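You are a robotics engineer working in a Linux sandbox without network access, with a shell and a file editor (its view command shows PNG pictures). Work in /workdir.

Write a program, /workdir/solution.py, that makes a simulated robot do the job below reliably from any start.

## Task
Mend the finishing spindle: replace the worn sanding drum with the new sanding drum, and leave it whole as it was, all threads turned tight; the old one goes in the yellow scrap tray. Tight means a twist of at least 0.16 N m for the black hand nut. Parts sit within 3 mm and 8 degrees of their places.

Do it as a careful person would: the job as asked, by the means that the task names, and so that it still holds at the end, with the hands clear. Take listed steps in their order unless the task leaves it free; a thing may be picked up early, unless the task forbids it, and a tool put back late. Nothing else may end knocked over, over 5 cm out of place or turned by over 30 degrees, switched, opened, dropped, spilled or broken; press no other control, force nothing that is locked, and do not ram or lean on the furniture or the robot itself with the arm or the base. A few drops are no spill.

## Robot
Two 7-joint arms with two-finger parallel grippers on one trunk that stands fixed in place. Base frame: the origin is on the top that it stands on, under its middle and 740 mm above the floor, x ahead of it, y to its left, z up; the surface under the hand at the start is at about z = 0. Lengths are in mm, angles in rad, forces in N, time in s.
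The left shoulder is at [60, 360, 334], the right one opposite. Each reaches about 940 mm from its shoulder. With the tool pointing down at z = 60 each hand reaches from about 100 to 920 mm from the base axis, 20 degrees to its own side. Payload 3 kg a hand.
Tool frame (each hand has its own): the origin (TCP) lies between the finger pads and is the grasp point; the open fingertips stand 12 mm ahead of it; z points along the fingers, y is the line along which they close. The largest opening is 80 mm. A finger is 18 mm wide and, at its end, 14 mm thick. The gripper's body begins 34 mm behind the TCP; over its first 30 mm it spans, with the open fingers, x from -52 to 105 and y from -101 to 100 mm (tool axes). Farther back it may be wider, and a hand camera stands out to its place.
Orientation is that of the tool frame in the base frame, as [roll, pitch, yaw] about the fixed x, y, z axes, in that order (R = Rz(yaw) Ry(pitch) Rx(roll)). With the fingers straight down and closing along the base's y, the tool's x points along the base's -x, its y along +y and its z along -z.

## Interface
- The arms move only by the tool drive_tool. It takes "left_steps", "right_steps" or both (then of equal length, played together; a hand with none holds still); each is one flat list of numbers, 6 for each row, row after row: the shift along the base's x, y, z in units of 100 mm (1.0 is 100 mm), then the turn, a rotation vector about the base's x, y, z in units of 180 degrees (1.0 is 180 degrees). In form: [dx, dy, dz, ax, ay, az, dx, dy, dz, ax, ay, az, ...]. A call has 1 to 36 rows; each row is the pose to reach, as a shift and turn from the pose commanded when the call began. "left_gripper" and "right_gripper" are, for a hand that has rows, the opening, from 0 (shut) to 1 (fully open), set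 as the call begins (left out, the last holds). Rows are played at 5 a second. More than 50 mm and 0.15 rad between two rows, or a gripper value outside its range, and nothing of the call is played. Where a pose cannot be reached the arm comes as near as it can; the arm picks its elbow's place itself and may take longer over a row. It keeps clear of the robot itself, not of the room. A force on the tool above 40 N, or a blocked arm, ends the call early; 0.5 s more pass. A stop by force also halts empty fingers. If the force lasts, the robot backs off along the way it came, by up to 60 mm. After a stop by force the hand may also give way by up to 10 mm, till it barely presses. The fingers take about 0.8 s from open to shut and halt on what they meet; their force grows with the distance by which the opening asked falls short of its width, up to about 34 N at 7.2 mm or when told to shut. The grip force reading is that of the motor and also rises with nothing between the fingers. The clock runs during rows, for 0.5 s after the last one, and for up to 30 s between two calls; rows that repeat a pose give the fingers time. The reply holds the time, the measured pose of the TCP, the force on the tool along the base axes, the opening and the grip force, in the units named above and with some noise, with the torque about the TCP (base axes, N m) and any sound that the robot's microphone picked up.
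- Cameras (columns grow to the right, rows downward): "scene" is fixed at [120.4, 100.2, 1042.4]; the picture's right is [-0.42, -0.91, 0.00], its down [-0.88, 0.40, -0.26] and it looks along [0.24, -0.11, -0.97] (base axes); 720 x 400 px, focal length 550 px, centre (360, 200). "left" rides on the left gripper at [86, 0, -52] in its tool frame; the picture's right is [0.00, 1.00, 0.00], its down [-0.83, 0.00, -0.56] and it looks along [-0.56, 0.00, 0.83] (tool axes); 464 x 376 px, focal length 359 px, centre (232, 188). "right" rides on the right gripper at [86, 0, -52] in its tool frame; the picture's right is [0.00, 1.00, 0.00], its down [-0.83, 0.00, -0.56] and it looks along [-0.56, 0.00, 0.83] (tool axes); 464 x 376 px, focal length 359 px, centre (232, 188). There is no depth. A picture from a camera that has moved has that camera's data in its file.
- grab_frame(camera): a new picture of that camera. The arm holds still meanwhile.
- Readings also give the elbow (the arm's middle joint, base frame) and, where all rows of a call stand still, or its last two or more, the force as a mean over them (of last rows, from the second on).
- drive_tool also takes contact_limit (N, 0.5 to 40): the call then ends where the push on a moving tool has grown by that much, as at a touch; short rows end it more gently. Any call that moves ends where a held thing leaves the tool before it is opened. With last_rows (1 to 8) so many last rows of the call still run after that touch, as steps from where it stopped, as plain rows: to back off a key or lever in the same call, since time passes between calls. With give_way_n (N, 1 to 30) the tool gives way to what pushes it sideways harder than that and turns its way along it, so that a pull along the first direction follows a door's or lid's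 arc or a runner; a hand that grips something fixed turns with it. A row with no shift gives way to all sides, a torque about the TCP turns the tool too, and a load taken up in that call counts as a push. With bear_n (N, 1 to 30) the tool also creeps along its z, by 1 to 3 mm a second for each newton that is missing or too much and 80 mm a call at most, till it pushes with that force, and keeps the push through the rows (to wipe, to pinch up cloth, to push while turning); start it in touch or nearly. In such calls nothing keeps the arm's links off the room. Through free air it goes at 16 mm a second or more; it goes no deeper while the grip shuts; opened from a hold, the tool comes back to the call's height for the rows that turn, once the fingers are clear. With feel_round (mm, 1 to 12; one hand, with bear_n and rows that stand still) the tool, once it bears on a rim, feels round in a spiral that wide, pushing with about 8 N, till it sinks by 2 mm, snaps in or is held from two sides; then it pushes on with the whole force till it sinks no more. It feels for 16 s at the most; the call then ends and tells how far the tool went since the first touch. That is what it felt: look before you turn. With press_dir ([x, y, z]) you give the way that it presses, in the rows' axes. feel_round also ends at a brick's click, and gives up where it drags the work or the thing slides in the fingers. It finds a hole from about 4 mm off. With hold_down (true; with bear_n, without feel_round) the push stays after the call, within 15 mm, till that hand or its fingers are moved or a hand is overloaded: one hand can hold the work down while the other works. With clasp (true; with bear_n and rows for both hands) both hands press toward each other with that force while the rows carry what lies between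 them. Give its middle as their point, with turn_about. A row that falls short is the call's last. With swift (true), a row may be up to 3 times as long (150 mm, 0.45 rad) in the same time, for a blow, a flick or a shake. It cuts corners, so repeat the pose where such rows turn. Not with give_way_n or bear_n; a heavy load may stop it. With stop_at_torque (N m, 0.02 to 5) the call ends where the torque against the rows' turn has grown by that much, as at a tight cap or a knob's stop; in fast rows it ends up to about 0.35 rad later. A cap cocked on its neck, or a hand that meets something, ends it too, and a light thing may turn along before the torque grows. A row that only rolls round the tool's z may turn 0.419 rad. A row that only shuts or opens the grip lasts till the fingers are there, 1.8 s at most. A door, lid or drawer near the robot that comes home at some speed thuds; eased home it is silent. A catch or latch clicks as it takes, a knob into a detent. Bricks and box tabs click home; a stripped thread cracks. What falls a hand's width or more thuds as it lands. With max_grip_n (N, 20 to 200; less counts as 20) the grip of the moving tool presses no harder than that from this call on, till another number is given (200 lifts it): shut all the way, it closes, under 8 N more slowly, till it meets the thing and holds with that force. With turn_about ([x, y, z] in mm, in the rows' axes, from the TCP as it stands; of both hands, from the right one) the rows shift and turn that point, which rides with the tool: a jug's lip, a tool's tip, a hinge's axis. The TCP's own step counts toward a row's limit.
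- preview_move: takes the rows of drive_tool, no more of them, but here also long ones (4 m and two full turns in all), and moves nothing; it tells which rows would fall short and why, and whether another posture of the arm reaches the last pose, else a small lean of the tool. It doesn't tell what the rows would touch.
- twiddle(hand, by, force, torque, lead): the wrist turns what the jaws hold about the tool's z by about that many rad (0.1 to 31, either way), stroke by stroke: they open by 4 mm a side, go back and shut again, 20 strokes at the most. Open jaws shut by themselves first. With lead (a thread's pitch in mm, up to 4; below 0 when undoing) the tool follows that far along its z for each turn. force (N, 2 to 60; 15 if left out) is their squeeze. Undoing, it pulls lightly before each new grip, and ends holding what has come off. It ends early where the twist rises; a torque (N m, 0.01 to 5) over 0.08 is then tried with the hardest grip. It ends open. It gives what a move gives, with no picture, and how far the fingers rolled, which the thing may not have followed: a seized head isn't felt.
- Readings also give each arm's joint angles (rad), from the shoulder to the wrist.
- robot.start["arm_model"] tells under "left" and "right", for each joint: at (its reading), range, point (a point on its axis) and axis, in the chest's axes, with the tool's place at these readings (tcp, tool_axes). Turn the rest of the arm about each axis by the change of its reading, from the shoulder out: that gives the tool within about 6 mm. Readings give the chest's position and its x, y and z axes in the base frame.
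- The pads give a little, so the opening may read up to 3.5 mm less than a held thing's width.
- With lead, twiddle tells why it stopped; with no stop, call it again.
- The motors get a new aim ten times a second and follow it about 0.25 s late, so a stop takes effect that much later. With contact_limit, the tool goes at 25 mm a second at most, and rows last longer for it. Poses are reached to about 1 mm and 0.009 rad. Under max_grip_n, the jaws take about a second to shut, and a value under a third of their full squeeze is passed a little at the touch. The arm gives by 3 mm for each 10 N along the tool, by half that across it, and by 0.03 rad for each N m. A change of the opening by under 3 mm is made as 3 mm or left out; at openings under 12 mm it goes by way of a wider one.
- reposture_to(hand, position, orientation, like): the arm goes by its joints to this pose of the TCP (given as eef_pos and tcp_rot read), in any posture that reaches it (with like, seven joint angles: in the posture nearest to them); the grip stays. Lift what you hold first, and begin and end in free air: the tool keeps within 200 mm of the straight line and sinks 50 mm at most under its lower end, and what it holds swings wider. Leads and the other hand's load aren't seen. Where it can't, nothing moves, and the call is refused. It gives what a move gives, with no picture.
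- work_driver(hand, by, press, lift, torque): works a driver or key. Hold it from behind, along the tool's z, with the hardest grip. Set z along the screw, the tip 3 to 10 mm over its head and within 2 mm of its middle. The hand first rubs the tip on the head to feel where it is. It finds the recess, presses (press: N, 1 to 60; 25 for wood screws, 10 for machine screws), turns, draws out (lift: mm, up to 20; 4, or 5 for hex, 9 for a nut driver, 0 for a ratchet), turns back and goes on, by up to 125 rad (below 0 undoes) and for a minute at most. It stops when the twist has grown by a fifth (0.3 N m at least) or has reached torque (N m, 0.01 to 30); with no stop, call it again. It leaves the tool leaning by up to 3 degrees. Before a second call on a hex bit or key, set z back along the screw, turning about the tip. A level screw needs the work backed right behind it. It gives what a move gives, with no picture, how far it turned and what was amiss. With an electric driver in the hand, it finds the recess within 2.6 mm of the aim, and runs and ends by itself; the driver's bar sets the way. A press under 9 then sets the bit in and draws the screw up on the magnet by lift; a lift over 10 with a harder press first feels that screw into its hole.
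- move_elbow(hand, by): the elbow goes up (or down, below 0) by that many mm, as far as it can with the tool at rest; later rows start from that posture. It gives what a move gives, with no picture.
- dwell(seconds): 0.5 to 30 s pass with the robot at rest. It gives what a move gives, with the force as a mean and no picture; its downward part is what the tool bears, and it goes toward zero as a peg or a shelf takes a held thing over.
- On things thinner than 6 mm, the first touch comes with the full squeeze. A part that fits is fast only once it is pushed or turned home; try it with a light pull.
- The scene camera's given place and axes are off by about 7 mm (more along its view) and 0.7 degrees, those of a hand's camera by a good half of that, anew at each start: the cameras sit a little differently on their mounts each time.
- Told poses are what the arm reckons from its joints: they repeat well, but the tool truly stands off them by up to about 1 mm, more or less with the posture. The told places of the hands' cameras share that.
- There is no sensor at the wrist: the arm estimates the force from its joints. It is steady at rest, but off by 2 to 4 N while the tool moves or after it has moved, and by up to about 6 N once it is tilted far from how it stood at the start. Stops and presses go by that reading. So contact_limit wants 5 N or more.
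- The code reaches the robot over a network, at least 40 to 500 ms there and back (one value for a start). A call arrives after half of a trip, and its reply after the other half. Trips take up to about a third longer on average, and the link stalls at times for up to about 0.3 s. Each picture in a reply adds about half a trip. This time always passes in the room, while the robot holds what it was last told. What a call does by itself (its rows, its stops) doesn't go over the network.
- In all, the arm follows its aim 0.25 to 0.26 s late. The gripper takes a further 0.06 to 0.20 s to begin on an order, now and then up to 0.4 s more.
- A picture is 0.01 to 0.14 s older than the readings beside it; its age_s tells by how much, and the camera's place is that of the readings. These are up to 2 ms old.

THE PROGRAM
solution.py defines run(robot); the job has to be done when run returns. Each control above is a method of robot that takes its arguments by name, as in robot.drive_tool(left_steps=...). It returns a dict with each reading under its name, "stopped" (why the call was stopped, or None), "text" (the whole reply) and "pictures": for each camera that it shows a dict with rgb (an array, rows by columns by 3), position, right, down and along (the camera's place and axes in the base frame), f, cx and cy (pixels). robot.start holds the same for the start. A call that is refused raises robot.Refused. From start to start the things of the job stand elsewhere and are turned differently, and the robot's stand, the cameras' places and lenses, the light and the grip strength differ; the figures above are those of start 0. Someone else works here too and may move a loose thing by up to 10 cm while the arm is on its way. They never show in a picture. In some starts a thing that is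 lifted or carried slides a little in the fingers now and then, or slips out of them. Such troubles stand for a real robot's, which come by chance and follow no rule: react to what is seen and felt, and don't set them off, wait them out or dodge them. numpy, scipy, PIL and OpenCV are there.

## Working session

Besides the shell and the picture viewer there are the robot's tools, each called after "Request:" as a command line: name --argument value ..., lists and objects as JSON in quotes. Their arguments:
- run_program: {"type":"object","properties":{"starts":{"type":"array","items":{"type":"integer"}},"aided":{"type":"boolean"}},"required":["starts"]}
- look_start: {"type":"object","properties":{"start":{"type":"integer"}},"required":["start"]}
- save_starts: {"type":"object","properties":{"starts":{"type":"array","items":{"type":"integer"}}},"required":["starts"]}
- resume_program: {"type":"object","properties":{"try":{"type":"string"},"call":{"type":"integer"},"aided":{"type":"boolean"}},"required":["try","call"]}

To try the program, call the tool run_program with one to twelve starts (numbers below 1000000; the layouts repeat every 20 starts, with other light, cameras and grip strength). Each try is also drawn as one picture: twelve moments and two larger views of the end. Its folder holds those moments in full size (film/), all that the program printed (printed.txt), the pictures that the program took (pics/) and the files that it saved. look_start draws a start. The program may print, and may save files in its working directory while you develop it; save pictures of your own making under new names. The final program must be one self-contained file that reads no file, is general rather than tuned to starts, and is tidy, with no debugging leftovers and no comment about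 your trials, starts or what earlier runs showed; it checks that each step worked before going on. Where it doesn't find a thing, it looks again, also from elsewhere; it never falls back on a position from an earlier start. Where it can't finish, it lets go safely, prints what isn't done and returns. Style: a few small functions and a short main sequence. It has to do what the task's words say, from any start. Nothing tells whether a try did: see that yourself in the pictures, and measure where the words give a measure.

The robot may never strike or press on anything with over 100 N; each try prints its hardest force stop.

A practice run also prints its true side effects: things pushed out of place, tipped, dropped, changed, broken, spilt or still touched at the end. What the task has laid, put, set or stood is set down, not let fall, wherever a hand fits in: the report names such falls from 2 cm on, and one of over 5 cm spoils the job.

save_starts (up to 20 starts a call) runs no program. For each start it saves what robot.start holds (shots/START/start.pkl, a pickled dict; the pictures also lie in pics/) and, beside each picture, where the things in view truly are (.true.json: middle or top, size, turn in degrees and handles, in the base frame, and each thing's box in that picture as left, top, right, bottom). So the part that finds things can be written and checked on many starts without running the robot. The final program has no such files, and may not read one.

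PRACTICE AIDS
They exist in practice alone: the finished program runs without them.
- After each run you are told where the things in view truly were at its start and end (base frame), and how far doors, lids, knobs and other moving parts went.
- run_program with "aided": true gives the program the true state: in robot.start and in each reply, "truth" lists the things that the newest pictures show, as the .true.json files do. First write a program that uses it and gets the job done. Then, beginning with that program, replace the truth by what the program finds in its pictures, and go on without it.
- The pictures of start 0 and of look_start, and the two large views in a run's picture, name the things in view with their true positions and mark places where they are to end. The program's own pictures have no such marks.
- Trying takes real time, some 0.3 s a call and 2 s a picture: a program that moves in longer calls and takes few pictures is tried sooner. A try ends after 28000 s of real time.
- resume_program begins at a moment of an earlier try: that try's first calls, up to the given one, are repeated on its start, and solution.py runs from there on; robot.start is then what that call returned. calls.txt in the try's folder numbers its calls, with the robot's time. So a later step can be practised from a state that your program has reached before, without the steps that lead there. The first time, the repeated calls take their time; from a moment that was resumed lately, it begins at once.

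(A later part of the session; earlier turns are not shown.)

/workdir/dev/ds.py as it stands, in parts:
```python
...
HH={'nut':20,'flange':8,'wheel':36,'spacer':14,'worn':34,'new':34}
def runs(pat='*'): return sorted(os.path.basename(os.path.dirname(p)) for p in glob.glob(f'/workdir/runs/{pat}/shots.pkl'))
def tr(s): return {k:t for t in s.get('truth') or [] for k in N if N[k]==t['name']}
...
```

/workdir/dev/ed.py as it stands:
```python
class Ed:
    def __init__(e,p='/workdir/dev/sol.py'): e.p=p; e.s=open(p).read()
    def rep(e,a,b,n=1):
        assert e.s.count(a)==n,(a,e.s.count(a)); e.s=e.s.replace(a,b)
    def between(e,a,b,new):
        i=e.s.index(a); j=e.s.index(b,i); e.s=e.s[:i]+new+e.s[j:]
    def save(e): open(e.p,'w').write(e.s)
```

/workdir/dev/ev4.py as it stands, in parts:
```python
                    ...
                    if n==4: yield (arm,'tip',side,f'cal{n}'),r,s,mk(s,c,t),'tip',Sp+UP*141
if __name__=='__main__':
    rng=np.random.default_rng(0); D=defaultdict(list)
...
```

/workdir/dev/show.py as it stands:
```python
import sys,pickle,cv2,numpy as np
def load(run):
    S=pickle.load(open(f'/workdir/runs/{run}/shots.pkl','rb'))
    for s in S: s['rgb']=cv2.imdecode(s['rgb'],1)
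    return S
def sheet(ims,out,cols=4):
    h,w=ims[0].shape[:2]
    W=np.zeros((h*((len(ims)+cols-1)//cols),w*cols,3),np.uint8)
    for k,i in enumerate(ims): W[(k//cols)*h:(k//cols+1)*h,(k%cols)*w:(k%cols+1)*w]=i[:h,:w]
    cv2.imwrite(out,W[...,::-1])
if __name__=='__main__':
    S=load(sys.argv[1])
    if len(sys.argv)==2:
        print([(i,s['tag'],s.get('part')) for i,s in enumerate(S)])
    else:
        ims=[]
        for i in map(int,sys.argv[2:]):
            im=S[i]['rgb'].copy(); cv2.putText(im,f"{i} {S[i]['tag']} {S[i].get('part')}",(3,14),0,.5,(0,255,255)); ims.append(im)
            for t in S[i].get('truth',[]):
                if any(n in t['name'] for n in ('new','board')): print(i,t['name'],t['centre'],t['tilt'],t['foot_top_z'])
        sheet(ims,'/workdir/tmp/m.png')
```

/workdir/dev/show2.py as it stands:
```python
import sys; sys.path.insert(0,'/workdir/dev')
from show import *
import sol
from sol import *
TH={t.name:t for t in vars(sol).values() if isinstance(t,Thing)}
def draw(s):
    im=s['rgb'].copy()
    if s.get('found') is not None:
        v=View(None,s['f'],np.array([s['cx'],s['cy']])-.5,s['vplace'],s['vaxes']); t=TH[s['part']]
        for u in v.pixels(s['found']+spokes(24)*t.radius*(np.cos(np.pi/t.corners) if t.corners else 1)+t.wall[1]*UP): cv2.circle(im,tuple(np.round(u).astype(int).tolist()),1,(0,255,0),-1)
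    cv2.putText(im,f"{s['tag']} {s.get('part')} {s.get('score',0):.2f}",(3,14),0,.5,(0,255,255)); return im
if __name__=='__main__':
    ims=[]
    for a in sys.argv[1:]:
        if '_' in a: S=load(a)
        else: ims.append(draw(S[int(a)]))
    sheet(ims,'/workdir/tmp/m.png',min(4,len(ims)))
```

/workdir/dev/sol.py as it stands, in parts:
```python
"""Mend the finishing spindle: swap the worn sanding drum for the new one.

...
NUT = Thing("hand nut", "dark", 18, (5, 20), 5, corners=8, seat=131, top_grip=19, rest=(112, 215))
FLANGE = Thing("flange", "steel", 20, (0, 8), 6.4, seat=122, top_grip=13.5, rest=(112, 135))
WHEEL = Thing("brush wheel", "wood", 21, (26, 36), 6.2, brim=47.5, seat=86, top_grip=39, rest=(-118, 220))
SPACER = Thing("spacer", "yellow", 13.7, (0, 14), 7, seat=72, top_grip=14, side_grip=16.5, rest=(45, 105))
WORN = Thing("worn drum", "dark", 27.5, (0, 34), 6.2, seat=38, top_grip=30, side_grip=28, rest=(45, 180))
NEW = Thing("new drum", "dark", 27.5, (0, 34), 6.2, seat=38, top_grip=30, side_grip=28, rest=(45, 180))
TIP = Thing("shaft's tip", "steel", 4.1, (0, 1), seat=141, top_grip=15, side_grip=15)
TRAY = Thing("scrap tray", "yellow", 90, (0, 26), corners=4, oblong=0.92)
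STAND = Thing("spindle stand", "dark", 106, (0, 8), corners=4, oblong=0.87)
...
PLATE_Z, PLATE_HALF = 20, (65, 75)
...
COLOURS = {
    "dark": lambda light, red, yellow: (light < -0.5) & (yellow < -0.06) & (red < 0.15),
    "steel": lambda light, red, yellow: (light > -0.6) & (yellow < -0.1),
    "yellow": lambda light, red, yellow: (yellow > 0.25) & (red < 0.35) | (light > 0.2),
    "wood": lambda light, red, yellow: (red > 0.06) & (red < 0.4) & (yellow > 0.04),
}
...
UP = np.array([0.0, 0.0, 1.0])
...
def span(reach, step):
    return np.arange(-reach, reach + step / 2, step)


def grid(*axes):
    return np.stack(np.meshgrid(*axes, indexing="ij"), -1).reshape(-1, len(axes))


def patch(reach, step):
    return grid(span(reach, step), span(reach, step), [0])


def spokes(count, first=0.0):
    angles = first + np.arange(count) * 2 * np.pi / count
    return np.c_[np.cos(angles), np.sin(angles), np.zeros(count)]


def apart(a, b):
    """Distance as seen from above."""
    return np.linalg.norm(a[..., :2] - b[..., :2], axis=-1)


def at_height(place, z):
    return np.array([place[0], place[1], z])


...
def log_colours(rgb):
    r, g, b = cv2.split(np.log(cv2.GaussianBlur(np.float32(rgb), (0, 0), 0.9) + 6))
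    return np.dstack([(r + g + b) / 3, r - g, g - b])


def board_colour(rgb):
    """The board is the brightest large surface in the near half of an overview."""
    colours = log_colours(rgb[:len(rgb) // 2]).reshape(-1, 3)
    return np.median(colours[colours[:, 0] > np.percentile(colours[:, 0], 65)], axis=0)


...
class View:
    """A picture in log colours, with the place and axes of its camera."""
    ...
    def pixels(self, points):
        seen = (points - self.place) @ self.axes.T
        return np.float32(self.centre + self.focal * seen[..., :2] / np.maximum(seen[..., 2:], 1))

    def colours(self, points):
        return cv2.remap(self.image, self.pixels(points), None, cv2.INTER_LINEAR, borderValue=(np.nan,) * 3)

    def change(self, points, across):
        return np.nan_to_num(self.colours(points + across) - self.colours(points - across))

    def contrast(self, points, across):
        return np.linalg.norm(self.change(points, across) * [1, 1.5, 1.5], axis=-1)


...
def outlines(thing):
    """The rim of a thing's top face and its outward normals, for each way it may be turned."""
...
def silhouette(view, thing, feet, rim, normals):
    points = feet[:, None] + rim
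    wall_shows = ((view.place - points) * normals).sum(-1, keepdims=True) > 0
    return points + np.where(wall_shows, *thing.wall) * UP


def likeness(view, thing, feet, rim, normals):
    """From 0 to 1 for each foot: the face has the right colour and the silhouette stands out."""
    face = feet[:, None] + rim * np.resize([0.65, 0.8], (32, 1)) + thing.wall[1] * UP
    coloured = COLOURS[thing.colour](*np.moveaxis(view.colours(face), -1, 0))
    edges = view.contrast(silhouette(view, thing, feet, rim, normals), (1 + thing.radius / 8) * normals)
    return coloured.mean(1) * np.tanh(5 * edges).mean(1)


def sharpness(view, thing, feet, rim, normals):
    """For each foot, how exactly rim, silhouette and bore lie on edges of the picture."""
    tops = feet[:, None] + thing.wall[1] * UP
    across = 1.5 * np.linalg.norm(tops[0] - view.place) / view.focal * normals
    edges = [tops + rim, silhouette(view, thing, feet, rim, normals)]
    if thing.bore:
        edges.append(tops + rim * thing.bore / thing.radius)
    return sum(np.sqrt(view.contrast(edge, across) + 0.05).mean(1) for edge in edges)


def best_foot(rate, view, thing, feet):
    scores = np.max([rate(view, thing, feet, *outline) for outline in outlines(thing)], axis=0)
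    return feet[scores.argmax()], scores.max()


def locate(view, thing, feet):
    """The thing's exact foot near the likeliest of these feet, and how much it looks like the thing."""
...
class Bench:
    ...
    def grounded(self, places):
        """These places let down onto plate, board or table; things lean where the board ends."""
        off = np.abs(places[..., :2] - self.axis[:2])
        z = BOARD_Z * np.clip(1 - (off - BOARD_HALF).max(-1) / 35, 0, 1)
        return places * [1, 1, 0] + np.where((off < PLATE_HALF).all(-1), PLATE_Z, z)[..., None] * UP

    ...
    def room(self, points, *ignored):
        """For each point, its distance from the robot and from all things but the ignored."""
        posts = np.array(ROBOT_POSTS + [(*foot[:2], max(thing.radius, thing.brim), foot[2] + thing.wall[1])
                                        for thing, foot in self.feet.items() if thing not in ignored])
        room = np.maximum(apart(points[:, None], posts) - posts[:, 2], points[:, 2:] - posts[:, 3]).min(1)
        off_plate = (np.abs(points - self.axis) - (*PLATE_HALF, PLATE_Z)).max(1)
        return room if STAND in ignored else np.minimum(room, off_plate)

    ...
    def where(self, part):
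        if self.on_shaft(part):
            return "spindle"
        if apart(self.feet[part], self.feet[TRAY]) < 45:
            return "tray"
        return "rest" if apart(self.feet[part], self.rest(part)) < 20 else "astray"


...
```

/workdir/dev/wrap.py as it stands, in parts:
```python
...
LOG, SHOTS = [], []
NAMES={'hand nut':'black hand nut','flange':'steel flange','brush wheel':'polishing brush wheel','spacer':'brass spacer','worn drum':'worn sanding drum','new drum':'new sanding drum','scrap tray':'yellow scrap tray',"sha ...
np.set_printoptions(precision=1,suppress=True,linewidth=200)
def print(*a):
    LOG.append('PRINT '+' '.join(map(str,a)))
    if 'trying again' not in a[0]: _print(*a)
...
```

```bash
cd /workdir && echo S4; awk '$1>=322 && $1<=336 || /SEE #(4[5-9]|5[0-3])/' runs/032_start4/log.txt | grep -v PRINT| cut -c1-190; echo S15; grep -E "SEE.*wheel|REV.*wheel" runs/032_start15/log.txt | cut -c1-160 | head -16;  grep -B9 -m1 "missed" runs/032_start15/log.txt | cut -c1-190; echo S0; grep -E "SEE" runs/032_start0/log.txt | grep -E "true \(\[3[67][0-9.]*, [67][0-9]" | cut -c1-140
```

```text
S4
  SEE #45 near shaft's tip like 1.00 at [269.7  11.1 141. ] err [-0.3  1.1] true ([270.0, 10.0, 77.0], 0)
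  SEE #46 near new drum like 1.00 at [343.3 207.1  12. ] err [0.3 1.1] true ([343.0, 206.0, 29.0], 0)
322 t=682.4 left drive p=[270.8, 15.0, 200.3] w=52.2 gf=25.6 F=[1.0, 0.7, -1.4] q=[-0.  -0.4  0.9  2.8  1.8  0.9  0.8] el=[-18 294 644]  
323 t=689.7 left drive p=[271.0, 14.7, 74.0] w=51.8 gf=24.8 F=[1.1, -1.1, 1.5] q=[-0.1  0.3  0.9  2.7  2.1  0.6  0.1] el=[222 307 613] lim 
324 t=692.1 left drive p=[271.0, 14.8, 65.7] w=51.8 gf=24.8 F=[0.0, -1.3, 1.6] q=[-0.   0.4  0.8  2.7  2.1  0.6  0.1] el=[234 307 605] lim 
325 t=693.4 left drive p=[271.0, 14.8, 65.6] w=74.7 gf=0.0 F=[0.0, -1.4, 1.1] q=[-0.   0.4  0.8  2.7  2.1  0.6  0.1] el=[234 307 605]  
326 t=695.0 left drive p=[270.5, 14.0, 199.9] w=74.7 gf=0.0 F=[1.0, -0.4, -0.1] q=[-0.  -0.4  0.9  2.8  1.8  0.9  0.8] el=[-18 293 644]  
327 t=696.3 left drive p=[278.3, 60.0, 200.4] w=74.7 gf=0.0 F=[-0.4, 0.1, -0.3] q=[-0.  -0.5  0.8  2.9  1.7  1.   0.8] el=[-33 297 641]  
328 t=698.0 left drive p=[278.5, 58.7, 101.1] w=74.7 gf=0.1 F=[0.3, 0.5, 1.5] q=[-0.2  0.1  0.9  2.8  1.9  0.7  0.3] el=[156 312 643]  
329 t=699.0 left drive p=[278.5, 59.6, 102.2] w=74.7 gf=0.1 F=[0.1, -1.1, 1.3] q=[-0.2  0.1  0.9  2.8  1.9  0.7  0.3] el=[153 312 643]  
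  SEE #47 near new drum like 0.82 at [270.  11.  38.] err [-0. -0.] true ([270.0, 11.0, 55.0], 0)
331 t=701.0 left drive p=[278.2, 59.7, 102.0] w=47.7 gf=0.0 F=[1.1, -0.1, 0.5] q=[-0.2  0.1  0.9  2.8  1.9  0.7  0.3] el=[153 311 643]  
332 t=702.5 left drive p=[277.5, 59.2, 200.8] w=47.7 gf=0.1 F=[2.0, 0.1, 0.1] q=[-0.1 -0.5  0.8  2.9  1.7  1.1  0.8] el=[-40 292 638]  
333 t=707.6 left drive p=[325.5, 87.1, 199.1] w=47.7 gf=0.0 F=[-1.7, 1.2, 1.5] q=[-0.8 -0.1  1.7  2.4 -0.1  1.3 -0.3] el=[ 90 270 647]  
334 t=709.2 left drive p=[323.5, 87.3, 96.6] w=47.7 gf=0.0 F=[0.7, -0.1, 1.7] q=[-1.2 -0.5  2.1  2.4  0.3  1.1 -0.6] el=[ 57 159 591]  ['stops so far: 1, the hardest at 71 N', 'stopped in ro
335 t=710.0 left drive p=[323.5, 87.2, 96.8] w=47.7 gf=0.1 F=[0.8, -0.1, 1.7] q=[-1.2 -0.5  2.1  2.4  0.3  1.1 -0.6] el=[ 57 159 591]  ['stops so far: 1, the hardest at 71 N']
336 t=711.5 left drive p=[323.9, 87.3, 199.8] w=47.7 gf=0.0 F=[-2.5, -0.4, -1.0] q=[-0.8 -0.1  1.7  2.4 -0.1  1.3 -0.4] el=[ 82 263 645]  ['stops so far: 1, the hardest at 71 N']
  SEE #49 near new drum like 0.78 at [269.6  12.   38. ] err [-0.4  1. ] true ([270.0, 11.0, 55.0], 0)
  SEE #50 near spacer like 1.00 at [314.3 115.5  12. ] err [0.3 0.5] true ([314.0, 115.0, 19.0], 0)
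  SEE #51 near spacer like 0.94 at [269.6  11.6  72. ] err [-0.4  1.6] true ([270.0, 10.0, 79.0], 0)
S15
  SEE #18 near brush wheel like 0.90 at [319.7 159.8  86. ] err [-0.3 -0.2] true ([320.0, 160.0, 104.0], 0)
  SEE #19 near brush wheel like 1.00 at [202.7 170.6  12. ] err [-0.3 -0.4] true ([203.0, 171.0, 30.0], 0)
  REV #21 brush wheel 0.47
  SEE #22 search brush wheel like 0.69 at [332.  -49.5  12. ] err [ 129.  -220.5] true ([203.0, 171.0, 30.0], 0)
  SEE #23 search brush wheel like 0.75 at [411.9  29.5  12. ] err [ 208.9 -141.5] true ([203.0, 171.0, 30.0], 0)
  SEE #24 search brush wheel like 0.62 at [204.9 173.3  12. ] err [1.9 2.3] true ([203.0, 171.0, 30.0], 0)
  SEE #25 search brush wheel like 0.70 at [331.2  38.1  12. ] err [ 128.2 -132.9] true ([203.0, 171.0, 30.0], 0)
  SEE #26 search brush wheel like 0.74 at [331.3  27.7  12. ] err [ 128.3 -143.3] true ([203.0, 171.0, 30.0], 0)
  SEE #27 search brush wheel like 0.69 at [204.6 173.   12. ] err [1.6 2. ] true ([203.0, 171.0, 30.0], 0)
  REV #61 brush wheel 0.47
  SEE #62 search brush wheel like 0.82 at [338.2  38.1  12. ] err [ 135.2 -132.9] true ([203.0, 171.0, 30.0], 0)
  SEE #63 search brush wheel like 0.87 at [411.7 -53.3  12. ] err [ 208.7 -224.3] true ([203.0, 171.0, 30.0], 0)
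  SEE #68 near brush wheel like 0.86 at [406.  -56.6  12. ] err [ 203.  -227.6] true ([203.0, 171.0, 30.0], 0)
  SEE #70 near brush wheel like 0.88 at [405.2 -56.2  12. ] err [ 202.2 -227.2] true ([203.0, 171.0, 30.0], 0)
  SEE #72 near brush wheel like 0.89 at [404.8 -55.6  12. ] err [ 201.8 -226.6] true ([203.0, 171.0, 30.0], 0)
  SEE #74 near brush wheel like 0.87 at [405.8 -55.5  12. ] err [ 202.8 -226.5] true ([203.0, 171.0, 30.0], 0)
433 t=982.5 right drive p=[411.9, -53.0, 109.4] w=62.3 gf=0.1 F=[-0.2, 1.0, 3.4] q=[ 0.5  0.2  0.2  2.5 -0.1  0.4  0.9] el=[ 174 -277  629]  
  SEE #68 near brush wheel like 0.86 at [406.  -56.6  12. ] err [ 203.  -227.6] true ([203.0, 171.0, 30.0], 0)
435 t=985.0 right drive p=[411.6, -53.2, 200.3] w=62.3 gf=0.0 F=[-0.4, -0.6, 2.9] q=[ 0.5 -0.   0.2  2.5  0.   0.7  0.9] el=[ 113 -311  653]  
436 t=986.5 right drive p=[407.1, -56.6, 200.0] w=62.3 gf=0.1 F=[-0.2, 0.2, 2.4] q=[ 0.5 -0.   0.2  2.5  0.   0.7  1.1] el=[ 108 -313  654]  
437 t=988.3 right drive p=[405.1, -57.2, 108.9] w=62.3 gf=0.1 F=[-0.2, 2.0, 3.3] q=[ 0.5  0.2  0.2  2.5 -0.1  0.4  1.1] el=[ 171 -280  631]  
438 t=989.7 right drive p=[406.5, -55.8, 109.1] w=62.3 gf=0.1 F=[0.8, 0.5, 1.3] q=[ 0.5  0.2  0.2  2.5 -0.1  0.4  1.1] el=[ 172 -279  630]  
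439 t=993.1 right drive p=[405.9, -56.6, 50.5] w=62.3 gf=0.0 F=[-0.5, 1.3, 4.6] q=[ 0.6  0.4  0.1  2.5 -0.1  0.3  1.2] el=[ 210 -250  603] lim 
440 t=994.6 right drive p=[405.8, -56.5, 51.5] w=62.3 gf=0.0 F=[-1.2, 0.9, 2.5] q=[ 0.6  0.3  0.1  2.5 -0.1  0.3  1.2] el=[ 210 -251  603] lim 
441 t=997.3 right drive p=[405.7, -56.5, 51.3] w=0.0 gf=20.7 F=[-1.2, 0.9, 2.5] q=[ 0.6  0.3  0.1  2.5 -0.1  0.3  1.2] el=[ 210 -251  603]  
PRINT brush wheel: the fingers missed it; trying again
S0
  SEE #3 search spindle stand like 1.00 at [369.8  61.2  12. ] err [-0.2  1.2] true ([370.0, 60.0, 77.0], 0)
  SEE #7 near hand nut like 0.99 at [371.5  59.8 131. ] err [ 1.5 -0.2] true ([370.0, 60.0, 141.0], 0)
  SEE #10 near flange like 1.00 at [371.4  59.7 122. ] err [ 1.4 -0.3] true ([370.0, 60.0, 126.0], 0)
  SEE #16 near brush wheel like 0.87 at [370.7  59.9  86. ] err [ 0.7 -0.1] true ([370.0, 60.0, 104.0], 0)
  SEE #19 near spacer like 0.97 at [370.6  61.8  72. ] err [0.6 1.8] true ([370.0, 60.0, 79.0], 0)
  SEE #25 near worn drum like 0.73 at [369.7  61.9  38. ] err [-0.3  1.9] true ([370.0, 60.0, 55.0], 0)
  SEE #45 near shaft's tip like 1.00 at [370.3  61.1 141. ] err [0.3 1.1] true ([370.0, 60.0, 77.0], 0)
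  SEE #47 near new drum like 0.78 at [370.3  61.6  38. ] err [0.3 1.6] true ([370.0, 60.0, 55.0], 0)
  SEE #55 near new drum like 0.74 at [369.9  61.8  38. ] err [-0.1  1.8] true ([370.0, 60.0, 55.0], 0)
  SEE #57 near spacer like 1.00 at [369.9  61.8  72. ] err [-0.1  1.8] true ([370.0, 60.0, 79.0], 0)
  SEE #65 near spacer like 0.71 at [370.4  59.5  72. ] err [ 0.4 -0.5] true ([370.0, 60.0, 79.0], 0)
  SEE #67 near brush wheel like 0.87 at [370.7  59.7  86. ] err [-0.3 -0.3] true ([371.0, 60.0, 104.0], 0)
  SEE #69 near brush wheel like 0.90 at [371.9  60.   86. ] err [ 0.9 -0. ] true ([371.0, 60.0, 104.0], 0)
  SEE #79 near brush wheel like 0.91 at [371.8  60.   86. ] err [ 0.8 -0. ] true ([371.0, 60.0, 104.0], 0)
  SEE #81 near flange like 1.00 at [371.4  59.5 122. ] err [ 1.4 -0.5] true ([370.0, 60.0, 126.0], 0)
  SEE #89 near flange like 1.00 at [371.5  59.3 122. ] err [ 1.5 -0.7] true ([370.0, 60.0, 126.0], 0)
  SEE #91 near hand nut like 0.98 at [367.5  72.2 131. ] err [1.5 0.2] true ([366.0, 72.0, 141.0], 0)
```

```bash
cd /workdir && awk '/SEE #90/,/SEE #91/' runs/032_start0/log.txt | cut -c1-260; python3 dev/show2.py 032_start15 21 24 63 68
```

```text
  SEE #90 near hand nut like 1.00 at [483.1 274.   12. ] err [2.1 0. ] true ([481.0, 274.0, 22.0], 0)
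617 t=1089.4 left drive p=[483.6, 273.8, 88.6] w=56.4 gf=0.0 F=[0.3, 0.6, 0.4] q=[-2.  -0.3  2.3  2.6  0.6  0.4 -0.2] el=[175 249 619]  
618 t=1090.3 left drive p=[482.5, 273.9, 88.5] w=56.4 gf=0.0 F=[0.4, 0.7, 0.6] q=[-2.  -0.3  2.3  2.6  0.6  0.4 -0.2] el=[174 250 619]  
619 t=1093.5 left drive p=[483.3, 273.9, 31.3] w=56.4 gf=0.1 F=[0.6, 0.7, -0.2] q=[-2.2 -0.5  2.6  2.5  0.9  0.3 -0.4] el=[217 219 583] lim 
620 t=1094.8 left drive p=[483.2, 274.0, 31.2] w=37.2 gf=27.0 F=[0.5, 0.5, -0.1] q=[-2.2 -0.5  2.6  2.5  0.9  0.3 -0.4] el=[217 219 583]  
621 t=1098.6 left drive p=[483.3, 274.1, 200.3] w=37.2 gf=27.2 F=[0.5, 0.4, -1.3] q=[-1.8  0.3  2.   2.6 -0.4  0.7  0.5] el=[118 435 647]  
622 t=1100.8 left drive p=[371.2, 59.4, 199.7] w=37.2 gf=26.7 F=[0.4, -0.1, -0.3] q=[-1.6  0.2  2.3  2.6 -0.2  0.7  0.9] el=[121 362 655]  
623 t=1103.4 left drive p=[371.6, 58.9, 167.2] w=37.2 gf=27.7 F=[0.5, -0.2, -0.8] q=[-1.5  0.1  2.3  2.6 -0.1  0.6  0.8] el=[122 325 653] lim 
624 t=1105.5 left drive p=[372.0, 59.9, 159.0] w=37.2 gf=26.4 F=[0.4, -0.2, 0.0] q=[-1.5  0.   2.2  2.6 -0.1  0.5  0.8] el=[121 314 652] lim 
625 t=1172.6 left twidd p=[366.5, 71.5, 152.6] w=56.8 gf=0.0 F=[0.7, -0.1, -0.5] q=[-0.9  0.8  1.6  2.6 -1.1  1.  -2.8] el=[273 494 543]  ['fingers rolled: 20.001', 'strokes: 7']
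626 t=1235.9 left twidd p=[366.2, 71.9, 148.5] w=56.6 gf=0.2 F=[1.1, 0.6, -0.8] q=[-0.9  0.9  1.6  2.6 -1.2  1.  -3.3] el=[280 503 528]  ['fingers rolled: 16.232', 'strokes: 6']
627 t=1261.8 left twidd p=[366.2, 71.8, 148.1] w=55.9 gf=0.0 F=[0.9, -0.8, -0.7] q=[-0.9  0.7  1.6  2.6 -1.1  0.9 -2.1] el=[256 473 570]  ['fingers rolled: 1.606', 'strokes: 3', 'stopped: the twist at the wrist rose to the torque asked for']
628 t=1262.6 left drive p=[366.2, 71.8, 148.1] w=55.9 gf=0.0 F=[0.9, -0.8, -0.7] q=[-0.9  0.7  1.6  2.6 -1.1  0.9 -2.1] el=[256 473 570]  
629 t=1263.8 left drive p=[365.6, 72.2, 200.0] w=55.9 gf=0.0 F=[0.7, 0.3, 0.2] q=[-1.   0.8  1.8  2.6 -1.   1.  -2.2] el=[236 496 573]  
630 t=1269.8 left drive p=[371.9, 59.3, 208.2] w=55.9 gf=0.0 F=[0.4, 0.2, 0.6] q=[-1.5  0.2  2.2  2.6 -0.3  0.7  1. ] el=[128 378 653]  
  SEE #91 near hand nut like 0.98 at [367.5  72.2 131. ] err [1.5 0.2] true ([366.0, 72.0, 141.0], 0)
```

View /workdir/tmp/m.png

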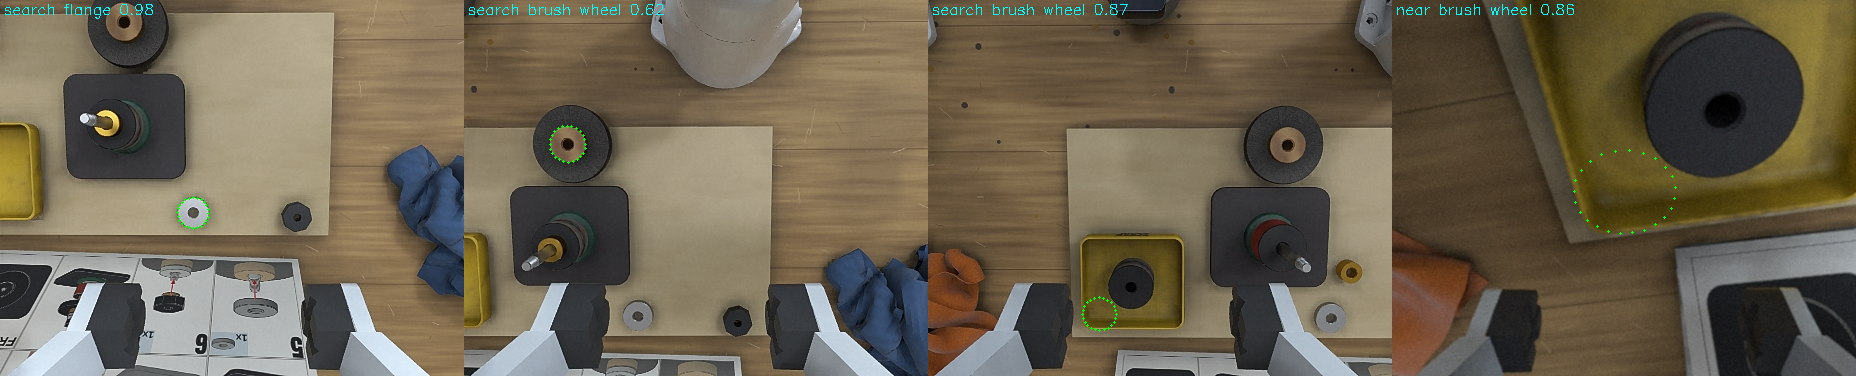

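```bash
cd /workdir && cat > dev/ev5.py <<'E'
import sys,glob,pickle; sys.path.insert(0,'/workdir/dev')
import sol
from sol import *
from collections import defaultdict
np.set_printoptions(precision=2,suppress=True,linewidth=200)
NM={NUT:'black hand nut',FLANGE:'steel flange',WHEEL:'polishing brush wheel',SPACER:'brass spacer',WORN:'worn sanding drum',NEW:'new sanding drum',TRAY:'yellow scrap tray'}
def shots(r):
    S=pickle.load(open(r+'/shots.pkl','rb')); M={}; T={}
    for s in S: s['rgb']=cv2.imdecode(s['rgb'],1)
    for a in('left','right'):
        L=[s for s in S if s['arm']==a]; k=[s for s in L if 'vplace' in s]
        if not k: continue
        k=k[0]; M[a]=((k['vplace']-k['p'])@k['R'],k['vaxes']@k['R']); T[a]=np.median([board_colour(s['rgb']) for s in L[:3]],0)
    known={}; known_l=[]
    for i,s in enumerate(S):
        a=s['arm']
        if a not in M: continue
        v=View(np.float32(log_colours(s['rgb'])-T[a]),s['f'],np.array([s['cx'],s['cy']])-.5,s['p']+s['R']@M[a][0],M[a][1]@s['R'].T)
        tips=s['p']+grid([9],[2.5-s['w']/2,s['w']/2-2.5],[10.5])@s['R'].T
        (u0,v0),(u1,v1)=v.pixels(tips).astype(int).clip(0); v.image[v0:,:u0]=v.image[v1:,u1:]=np.nan
        now={}
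        for t in s['truth'] or []:
            for th,n in NM.items():
                if t['name']==n: now[th]=np.array(t['centre'])-UP*th.wall[1]/2
            if t['name']=='spindle stand': known['axis']=np.array(t['centre'])*[1,1,0]
        known.update(now)
        yield i,s,v,now,dict(known)
def inview(v,th,f):
    return not np.isnan(v.colours((f+spokes(12)*(max(th.radius,th.brim)+5)+UP*th.wall[1])[None])).any()
def evaluate(r,every=3):
    out=[]; n=0
    for i,s,v,now,known in shots(r):
        if s['p'][2]<350 or 'axis' not in known: continue
        n+=1
        if n%every: continue
        b=Bench(); b.axis=known['axis']; b.feet={k:f for k,f in known.items() if k!='axis'}; b.feet[TIP]=at_height(b.axis,141)
        for th in (NUT,FLANGE,WHEEL,SPACER,NEW):
            feet=at_height(s['p'],12)+grid(span(240,4),span(280,4),[0]); feet=b.grounded(feet[feet[:,0]<b.axis[0]+150])
            feet=feet[b.room(feet,th,TRAY,STAND)>th.radius-10]
            if th in known: feet=feet[apart(feet,known[th])>th.radius+8]
            if th is NUT: feet=feet[::2]
            f,sc=best_foot(likeness,v,th,feet); out.append((th.name,'false',sc,r[-12:],i,f.round()))
            if th in now and now[th][2]<20 and inview(v,th,now[th]):
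                out.append((th.name,'true',best_foot(likeness,v,th,now[th]+patch(4,4))[1],r[-12:],i,now[th].round()))
    return out
if __name__=='__main__':
    from multiprocessing import Pool
    R=sorted(sum((glob.glob('/workdir/runs/'+a) for a in sys.argv[1:]),[]))
    res=defaultdict(list)
    for o in Pool(2).map(evaluate,R):
        for x in o: res[x[:2]].append(x[2:])
    for k in sorted(res):
        L=sorted(res[k],key=lambda x:x[0],reverse=k[1]=='false')
        print(k,len(L),'med %.2f'%L[len(L)//2][0],[f"{x[0]:.2f} {x[1]}#{x[2]} {x[3][:2]}" for x in L[:4]])
E
time OMP_NUM_THREADS=1 python3 dev/ev5.py '02[89]_*' '03[12]_*'
cat > /tmp/c.py <<'E'
import sys; sys.path.insert(0,'/workdir/dev')
from ev5 import *
C=defaultdict(list)
for r in sorted(glob.glob('/workdir/runs/02[89]_*')+glob.glob('/workdir/runs/03[12]_*')):
    for i,s,v,now,known in shots(r):
        for th,f in now.items():
            if th in(WHEEL,SPACER) and (s['p'][2]>350 and f[2]<20 or s.get('part')==th.name) and inview(v,th,f):
                rim=spokes(32)*th.radius*.72
                C[th.name,s['p'][2]>350].append(np.median(v.colours((f+rim+UP*th.wall[1])[None])[0],0))
                if th is WHEEL: C['brim',s['p'][2]>350].append(np.median(v.colours((f+spokes(32)*38+UP*26)[None])[0],0))
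for k in C: print(k,len(C[k]),np.percentile(C[k],[0,5,50,95,100],axis=0).T.round(2).tolist())
E
python3 /tmp/c.py
```

```text
('brush wheel', 'false') 99 med 0.73 ['0.87 /032_start15#63 [408. -52.]', '0.85 s/032_start0#51 [384. -66.]', '0.85 /032_start15#77 [340.  30.]', '0.84 s/031_start4#64 [ 281. -187.]']
('brush wheel', 'true') 27 med 0.62 ['0.08 /031_start15#61 [202. 171.]', '0.10 /032_start15#22 [203. 171.]', '0.10 /031_start15#64 [202. 171.]', '0.10 /032_start15#25 [203. 171.]']
('flange', 'false') 99 med 0.18 ['0.84 s/032_start4#44 [261.  21.]', '0.83 /032_start15#41 [309. 169.]', '0.78 /032_start15#48 [337. 161.]', '0.78 s/031_start4#34 [321. 373.]']
('flange', 'true') 48 med 0.95 ['0.02 s/031_start4#70 [302. 176.]', '0.26 s/031_start4#49 [303. 177.]', '0.30 s/031_start4#34 [301. 176.]', '0.36 s/031_start4#55 [302. 177.]']
('hand nut', 'false') 99 med 0.67 ['0.88 s/032_start0#24 [480. 431.]', '0.87 s/032_start0#44 [476. 429.]', '0.86 s/032_start0#35 [476. 430.]', '0.86 /031_start15#20 [428. 532.]']
('hand nut', 'true') 40 med 1.00 ['0.98 s/032_start4#44 [333. 254.]', '0.99 s/031_start4#55 [383. 226.]', '0.99 s/032_start4#12 [333. 254.]', '0.99 s/032_start4#35 [333. 254.]']
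('new drum', 'false') 99 med 0.73 ['0.83 s/032_start4#12 [397. 414.]', '0.80 /032_start15#22 [352. 123.]', '0.79 s/028_start8#2 [328. 104.]', '0.79 /031_start15#2 [284. 104.]']
('new drum', 'true') 54 med 1.00 ['0.78 s/029_start2#2 [222. -72.]', '0.79 s/029_start2#5 [222. -72.]', '0.83 s/029_start2#12 [221. -72.]', '0.89 /029_start10#5 [ 216. -122.]']
('spacer', 'false') 99 med 0.77 ['0.84 /031_start15#54 [428.  44.]', '0.82 /028_start15#5 [426.  42.]', '0.82 /028_start14#2 [ 213. -208.]', '0.82 s/031_start4#5 [ 380. -109.]']
('spacer', 'true') 34 med 1.00 ['0.89 s/031_start4#34 [314. 115.]', '0.96 s/031_start4#55 [314. 115.]', '0.96 s/031_start4#70 [314. 115.]', '0.99 /031_start15#75 [365. 266.]']
('brush wheel', np.False_) 68 [[-1.07, -0.99, -0.78, -0.53, -0.45], [0.16, 0.16, 0.17, 0.19, 0.19], [0.14, 0.15, 0.17, 0.2, 0.21]]
('brim', np.False_) 68 [[-1.57, -1.55, -1.37, -1.08, -1.06], [-0.03, -0.03, -0.02, -0.01, -0.0], [-0.17, -0.16, -0.14, -0.12, -0.11]]
('spacer', np.False_) 82 [[-0.92, -0.83, 0.06, 0.36, 0.41], [-0.13, -0.09, 0.04, 0.17, 0.22], [0.14, 0.24, 0.43, 0.78, 0.86]]
('spacer', np.True_) 96 [[-0.42, -0.38, 0.13, 0.28, 0.3], [-0.12, -0.05, 0.08, 0.17, 0.18], [0.22, 0.24, 0.54, 0.64, 0.65]]
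('brush wheel', np.True_) 87 [[-0.58, -0.41, -0.23, -0.1, 0.01], [0.1, 0.1, 0.12, 0.15, 0.16], [-0.01, -0.01, 0.05, 0.12, 0.13]]
('brim', np.True_) 87 [[-1.14, -1.0, -0.78, -0.67, -0.54], [-0.08, -0.07, -0.06, -0.05, -0.05], [-0.22, -0.22, -0.21, -0.18, -0.17]]
real	0m43.853s
user	1m6.512s
sys	0m7.840s
```

```bash
cd /workdir && python3 - <<'E'
import sys; sys.path.insert(0,'/workdir/dev')
from ed import Ed
e=Ed()
e.rep('''"wood": lambda light, red, yellow: (red > 0.06) & (red < 0.4) & (yellow > 0.04),''','''"wood": lambda light, red, yellow: (red > 0.04) & (red < 0.4) & (yellow > -0.08),''')
e.between('def likeness(','def sharpness','''def likeness(view, thing, feet, rim, normals):
    """From 0 to 1 for each foot: face and brim have the right colours and the silhouette stands out."""
    face = feet[:, None] + rim * np.resize([0.65, 0.8], (32, 1)) + thing.wall[1] * UP
    coloured = view.shows(thing.colour, face)
    if thing.brim:
        coloured &= view.shows("dark", feet[:, None] + 0.85 * thing.brim * normals + thing.wall[0] * UP)
    edges = view.contrast(silhouette(view, thing, feet, rim, normals), (1 + thing.radius / 8) * normals)
    return coloured.mean(1) * np.tanh(5 * edges).mean(1)


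''')
e.rep('''    def change(self''','''    def shows(self, colour, points):
        return COLOURS[colour](*np.moveaxis(self.colours(points), -1, 0))

    def change(self''')
e.save()
E
cat > /tmp/v.py <<'E'
import sys; sys.path.insert(0,'/workdir/dev')
from ev5 import *
def feats(v,th,f):
    best=None
    for rim,n in outlines(th):
        sh=sharpness(v,th,f[None],rim,n)[0]
        if best is None or sh>best[0]: best=(sh,rim,n)
    _,rim,n=best; F=f[None]
    px=np.linalg.norm(f-v.place)/v.focal
    sil=silhouette(v,th,F,rim,n); c=v.contrast(sil,1.5*px*n)[0]
    face=v.colours(F[:,None]+rim*np.resize([.65,.8],(32,1))+th.wall[1]*UP)[0]
    out=v.shows(th.colour,sil+(2+th.radius/6)*n)[0]
    return dict(like=likeness(v,th,F,rim,n)[0],q25=np.percentile(c,25),q10=np.percentile(c,10),tight=np.tanh(5*c).mean(),sd=np.nanstd(face[:,0]),out=out.mean())
def ev(r):
    out=[]; n=0
    for i,s,v,now,known in shots(r):
        if s['p'][2]<350 or 'axis' not in known: continue
        n+=1
        if n%3 and n>6: continue
        b=Bench(); b.axis=known['axis']; b.feet={k:f for k,f in known.items() if k!='axis'}; b.feet[TIP]=at_height(b.axis,141)
        for th in (NUT,FLANGE,WHEEL,SPACER,NEW):
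            feet=at_height(s['p'],12)+grid(span(240,4),span(280,4),[0]); feet=b.grounded(feet[feet[:,0]<b.axis[0]+150])
            feet=feet[b.room(feet,th,TRAY,STAND)>th.radius-10]
            if th in known: feet=feet[apart(feet,known[th])>th.radius+8]
            if th is NUT: feet=feet[::2]
            f,sc=locate(v,th,feet); out.append((th.name,'false',dict(sc=sc,**feats(v,th,f)),r[-11:],i))
            if th in now and now[th][2]<20 and inview(v,th,now[th]) and b.room(now[th][None],th,TRAY,STAND)[0]>th.radius:
                f,sc=locate(v,th,now[th]+patch(4,4)); out.append((th.name,'true',dict(sc=sc,**feats(v,th,f)),r[-11:],i))
    return out
from multiprocessing import Pool
R=sorted(glob.glob('/workdir/runs/02[89]_*')+glob.glob('/workdir/runs/03[12]_*'))
res=defaultdict(list)
for o in Pool(2).map(ev,R):
    for x in o: res[x[:2]].append(x[2:])
pickle.dump(dict(res),open('/tmp/res.pkl','wb'))
for k in sorted(res):
    L=[x for x in res[k] if k[1]=='true' or x[0]['sc']>.5]
    if L: print(k,len(L),' '.join(f"{n}={np.percentile([x[0][n] for x in L],[0,50,100])}" for n in L[0][0]))
E
OMP_NUM_THREADS=1 python3 /tmp/v.py 2>&1 | grep -v -i warn
```

```text
('brush wheel', 'false') 4 sc=[0.6  0.69 0.84] like=[0.67 0.69 0.75] q25=[0.04 0.06 0.14] q10=[0.03 0.04 0.05] tight=[0.68 0.71 0.77] sd=[0.16 0.19 0.2 ] out=[0.41 0.44 0.53]
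('brush wheel', 'true') 27 sc=[0.97 1.   1.  ] like=[0.94 1.   1.  ] q25=[0.6  0.67 0.72] q10=[0.57 0.63 0.68] tight=[1. 1. 1.] sd=[0.07 0.08 0.1 ] out=[0. 0. 0.]
('flange', 'false') 36 sc=[0.55 0.75 0.84] like=[0.4  0.63 0.91] q25=[0.03 0.06 0.15] q10=[0.   0.03 0.1 ] tight=[0.56 0.64 0.78] sd=[0.05 0.11 0.42] out=[0.12 0.41 0.56]
('flange', 'true') 43 sc=[0.9  0.95 1.  ] like=[0.9  0.97 1.  ] q25=[0.21 0.27 0.58] q10=[0.2  0.25 0.56] tight=[0.82 0.91 0.99] sd=[0.01 0.04 0.08] out=[0. 0. 0.]
('hand nut', 'false') 163 sc=[0.54 0.66 0.88] like=[0.43 0.63 0.86] q25=[0.01 0.04 0.15] q10=[0.01 0.03 0.11] tight=[0.44 0.58 0.81] sd=[0.01 0.09 0.39] out=[0.28 0.56 0.78]
('hand nut', 'true') 40 sc=[0.98 1.   1.  ] like=[0.99 1.   1.  ] q25=[0.43 0.64 0.82] q10=[0.33 0.56 0.75] tight=[0.98 1.   1.  ] sd=[0.01 0.02 0.06] out=[0.   0.   0.12]
('new drum', 'false') 152 sc=[0.51 0.74 0.92] like=[0.52 0.71 0.93] q25=[0.02 0.04 0.18] q10=[0.01 0.02 0.15] tight=[0.39 0.61 0.84] sd=[0.02 0.1  0.29] out=[0.22 0.53 0.84]
('new drum', 'true') 97 sc=[0.74 1.   1.  ] like=[0.63 1.   1.  ] q25=[0.04 0.66 0.92] q10=[0.02 0.61 0.85] tight=[0.56 1.   1.  ] sd=[0.02 0.03 0.16] out=[0.   0.   0.09]
('spacer', 'false') 150 sc=[0.5  0.78 0.84] like=[0.29 0.74 0.8 ] q25=[0.03 0.07 0.14] q10=[0.   0.04 0.09] tight=[0.47 0.71 0.8 ] sd=[0.04 0.24 0.4 ] out=[0.09 0.59 0.81]
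('spacer', 'true') 34 sc=[0.89 1.   1.  ] like=[0.99 1.   1.  ] q25=[0.45 0.69 0.83] q10=[0.4  0.68 0.82] tight=[0.98 1.   1.  ] sd=[0.02 0.04 0.06] out=[0. 0. 0.]
```

```bash
cd /workdir && cat > /tmp/v2.py <<'E'
import sys; sys.path.insert(0,'/workdir/dev')
from ev5 import *
def bore(v,th,f):
    rim,n=outlines(th)[0]; top=f+th.wall[1]*UP
    face=v.colours((top+rim*.7)[None])[0]; c=v.colours((top+spokes(6)*th.bore*.3)[None])[0]
    return np.linalg.norm((np.nanmean(c,0)-np.nanmedian(face,0))*[1,1.5,1.5])
C=defaultdict(list)
for r in sorted(glob.glob('/workdir/runs/02[89]_*')+glob.glob('/workdir/runs/03[12]_*')):
    for i,s,v,now,known in shots(r):
        for th,f in now.items():
            if th is not TRAY and (s['p'][2]>350 and f[2]<20 or s.get('part')==th.name and s['tag']=='near' and s['score']>.6):
                if s['p'][2]>350:
                    if not inview(v,th,f): continue
                    f,_=locate(v,th,f+patch(4,4))
                else: f=s['found']
                C[th.name,'far' if s['p'][2]>350 else 'near','shaft' if f[2]>30 else 'board'].append(bore(v,th,f))
for k in sorted(C): print(k,len(C[k]),np.percentile(C[k],[0,5,50,100]))
E
OMP_NUM_THREADS=1 python3 /tmp/v2.py 2>&1 | grep -v -i warn
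```

```text
('brush wheel', 'far', 'board') 87 [0.74 0.83 1.53 1.94]
('brush wheel', 'near', 'board') 38 [0.14 0.5  1.19 1.52]
('brush wheel', 'near', 'shaft') 37 [0.68 0.71 0.87 1.03]
('flange', 'far', 'board') 143 [0.01 0.26 0.82 1.11]
('flange', 'near', 'board') 35 [0.68 0.69 0.77 0.83]
('flange', 'near', 'shaft') 37 [0.13 0.18 0.3  0.42]
('hand nut', 'far', 'board') 119 [0.44 0.5  0.94 1.9 ]
('hand nut', 'near', 'board') 34 [0.53 1.05 1.33 1.44]
('hand nut', 'near', 'shaft') 26 [1.17 1.18 1.28 1.4 ]
('new drum', 'far', 'board') 160 [0.37 0.42 1.4  2.15]
('new drum', 'near', 'board') 68 [0.06 0.51 1.34 2.09]
('new drum', 'near', 'shaft') 24 [0.23 0.24 0.28 0.34]
('spacer', 'far', 'board') 96 [0.77 1.   1.18 1.37]
('spacer', 'near', 'board') 43 [0.76 0.91 1.2  1.36]
('spacer', 'near', 'shaft') 38 [0.52 0.6  0.68 0.97]
('worn drum', 'far', 'board') 17 [0.5  0.56 1.36 1.65]
('worn drum', 'near', 'board') 55 [0.52 0.58 1.3  1.96]
('worn drum', 'near', 'shaft') 16 [0.23 0.23 0.28 0.37]
```

```bash
cd /workdir && python3 - <<'E'
import sys; sys.path.insert(0,'/workdir/dev')
from ed import Ed
e=Ed()
e.between('def likeness(','def sharpness','''def likeness(view, thing, feet, rim, normals):
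    """From 0 to 1 for each foot: face and brim have their colours and the silhouette stands out.
    Off the shaft the bore must show, too, and the face's colour must end at the silhouette."""
    tops, gap = feet[:, None] + thing.wall[1] * UP, (1 + thing.radius / 8) * normals
    coloured = view.shows(thing.colour, tops + rim * np.resize([0.65, 0.8], (32, 1)))
    if thing.brim:
        coloured &= view.shows("dark", feet[:, None] + 0.85 * thing.brim * normals + thing.wall[0] * UP)
    edge = silhouette(view, thing, feet, rim, normals)
    score = coloured.mean(1) * np.tanh(5 * view.contrast(edge, gap)).mean(1)
    if not thing.bore:
        return score
    bore = np.tanh(4 * view.contrast(tops + 0.35 * rim[::4], 0.35 * rim[::4])).mean(1)
    spill = view.shows(thing.colour, edge + 1.5 * gap).mean(1)
    return score * np.where(feet[:, 2] > PLATE_Z, 1, (0.4 + 0.6 * bore) * (1 - 0.6 * spill))


''')
e.save()
E
OMP_NUM_THREADS=1 python3 dev/ev5.py '02[89]_*' '03[12]_*'
cat > dev/ev6.py <<'E'
import sys; sys.path.insert(0,'/workdir/dev')
from ev5 import *
TH={t.name:t for t in vars(sol).values() if isinstance(t,Thing)}
def ev(r):
    o=[]
    for i,s,v,now,known in shots(r):
        th=TH.get(s.get('part'))
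        if s['tag']=='near' and th in now and apart(s['mid'],now[th])<12:
            f,sc=locate(v,th,s['mid']+patch(16,2)); o.append(((th.name,'shaft' if f[2]>30 else 'board'),sc,apart(f,now[th]),r[-11:]+'#%d'%i))
    return o
from multiprocessing import Pool
C=defaultdict(list)
for o in Pool(2).map(ev,sorted(sum((glob.glob('/workdir/runs/'+a) for a in sys.argv[1:]),[]))):
    for x in o: C[x[0]].append(x[1:])
for k in sorted(C):
    L=sorted(C[k]); w=max(L,key=lambda x:x[1]); print(k,len(L),'med %.2f'%L[len(L)//2][0],[f"{x[0]:.2f} {x[2]}" for x in L[:3]],'err med %.1f max %.1f %s'%(np.median([x[1] for x in L]),w[1],w[2]))
E
OMP_NUM_THREADS=1 python3 dev/ev6.py '02[89]_*' '032_*'
```

```text
('brush wheel', 'false') 99 med 0.07 ['0.54 s/032_start0#15 [408.  42.]', '0.54 /028_start15#11 [316. 200.]', '0.48 /031_start15#12 [316. 200.]', '0.44 s/028_start8#12 [384. 197.]']
('brush wheel', 'true') 27 med 1.00 ['0.97 /031_start15#61 [202. 171.]', '1.00 /032_start15#77 [203. 171.]', '1.00 /031_start15#64 [202. 171.]', '1.00 /032_start15#71 [203. 171.]']
('flange', 'false') 99 med 0.12 ['0.55 s/032_start4#44 [261.  21.]', '0.55 s/031_start4#34 [265.  21.]', '0.55 /032_start15#48 [337. 161.]', '0.53 s/032_start4#35 [261.  22.]']
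('flange', 'true') 48 med 0.95 ['0.01 s/031_start4#70 [302. 176.]', '0.24 s/031_start4#49 [303. 177.]', '0.25 s/031_start4#34 [301. 176.]', '0.33 s/031_start4#55 [302. 177.]']
('hand nut', 'false') 99 med 0.29 ['0.60 s/032_start4#24 [309. 477.]', '0.59 s/032_start4#12 [309. 482.]', '0.58 s/031_start4#70 [305. 476.]', '0.58 s/031_start4#34 [309. 481.]']
('hand nut', 'true') 40 med 1.00 ['0.92 s/032_start4#44 [333. 254.]', '0.95 s/031_start4#55 [383. 226.]', '0.98 /031_start15#20 [433. 375.]', '0.98 /031_start15#51 [433. 375.]']
('new drum', 'false') 99 med 0.33 ['0.49 s/032_start4#24 [357. 377.]', '0.49 s/031_start4#34 [357. 377.]', '0.48 s/032_start0#88 [404. 119.]', '0.48 s/032_start4#12 [313.  66.]']
('new drum', 'true') 54 med 1.00 ['0.78 s/029_start2#2 [222. -72.]', '0.79 s/029_start2#5 [222. -72.]', '0.83 s/029_start2#12 [221. -72.]', '0.89 /029_start10#5 [ 216. -122.]']
('spacer', 'false') 99 med 0.47 ['0.56 /028_start15#5 [430.  42.]', '0.55 s/029_start2#2 [479. -12.]', '0.55 /031_start15#54 [428.  44.]', '0.55 s/031_start4#5 [ 380. -109.]']
('spacer', 'true') 34 med 1.00 ['0.89 s/031_start4#34 [314. 115.]', '0.96 s/031_start4#55 [314. 115.]', '0.96 s/031_start4#70 [314. 115.]', '0.99 /031_start15#75 [365. 266.]']
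('brush wheel', 'board') 28 med 1.00 ['1.00 /029_start2#14', '1.00 /029_start7#14', '1.00 /029_start2#33'] err med 0.7 max 1.7 028_start14#32
('brush wheel', 'shaft') 34 med 0.91 ['0.87 /029_start5#34', '0.87 028_start17#34', '0.87 /032_start0#16'] err med 0.5 max 2.1 028_start17#34
('flange', 'board') 30 med 0.97 ['0.96 032_start15#13', '0.97 /029_start5#9', '0.97 /028_start8#9'] err med 0.9 max 1.8 /029_start5#35
('flange', 'shaft') 34 med 1.00 ['1.00 /029_start2#37', '1.00 029_start10#37', '1.00 /032_start0#10'] err med 0.9 max 1.8 028_start17#37
('hand nut', 'board') 29 med 1.00 ['0.93 029_start12#38', '0.93 029_start12#7', '0.94 /029_start7#7'] err med 1.4 max 2.5 /032_start4#8
('hand nut', 'shaft') 22 med 0.99 ['0.97 028_start14#39', '0.98 028_start15#40', '0.99 /032_start0#7'] err med 0.6 max 2.0 /029_start5#39
('new drum', 'board') 50 med 1.00 ['0.94 /032_start4#37', '0.96 /032_start4#38', '0.98 /029_start2#25'] err med 1.0 max 6.0 /029_start2#24
('new drum', 'shaft') 24 med 0.78 ['0.71 /029_start2#28', '0.72 028_start17#27', '0.73 028_start17#28'] err med 1.1 max 2.8 /029_start7#28
('scrap tray', 'board') 34 med 1.00 ['0.96 028_start14#20', '1.00 /028_start8#20', '1.00 028_start14#40'] err med 1.8 max 3.9 /029_start5#22
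('spacer', 'board') 30 med 1.00 ['0.97 /029_start2#16', '0.99 /028_start8#29', '0.99 /029_start2#30'] err med 0.6 max 1.8 /032_start0#20
('spacer', 'shaft') 35 med 0.93 ['0.71 028_start15#30', '0.71 /032_start0#65', '0.72 /029_start5#31'] err med 1.0 max 2.3 /029_start7#30
('worn drum', 'board') 52 med 1.00 ['0.99 /029_start2#20', '0.99 029_start10#19', '0.99 /028_start8#19'] err med 1.2 max 2.5 /029_start7#18
('worn drum', 'shaft') 14 med 0.74 ['0.70 /029_start5#17', '0.72 /029_start2#18', '0.73 028_start17#17'] err med 1.1 max 3.1 /029_start5#17
```

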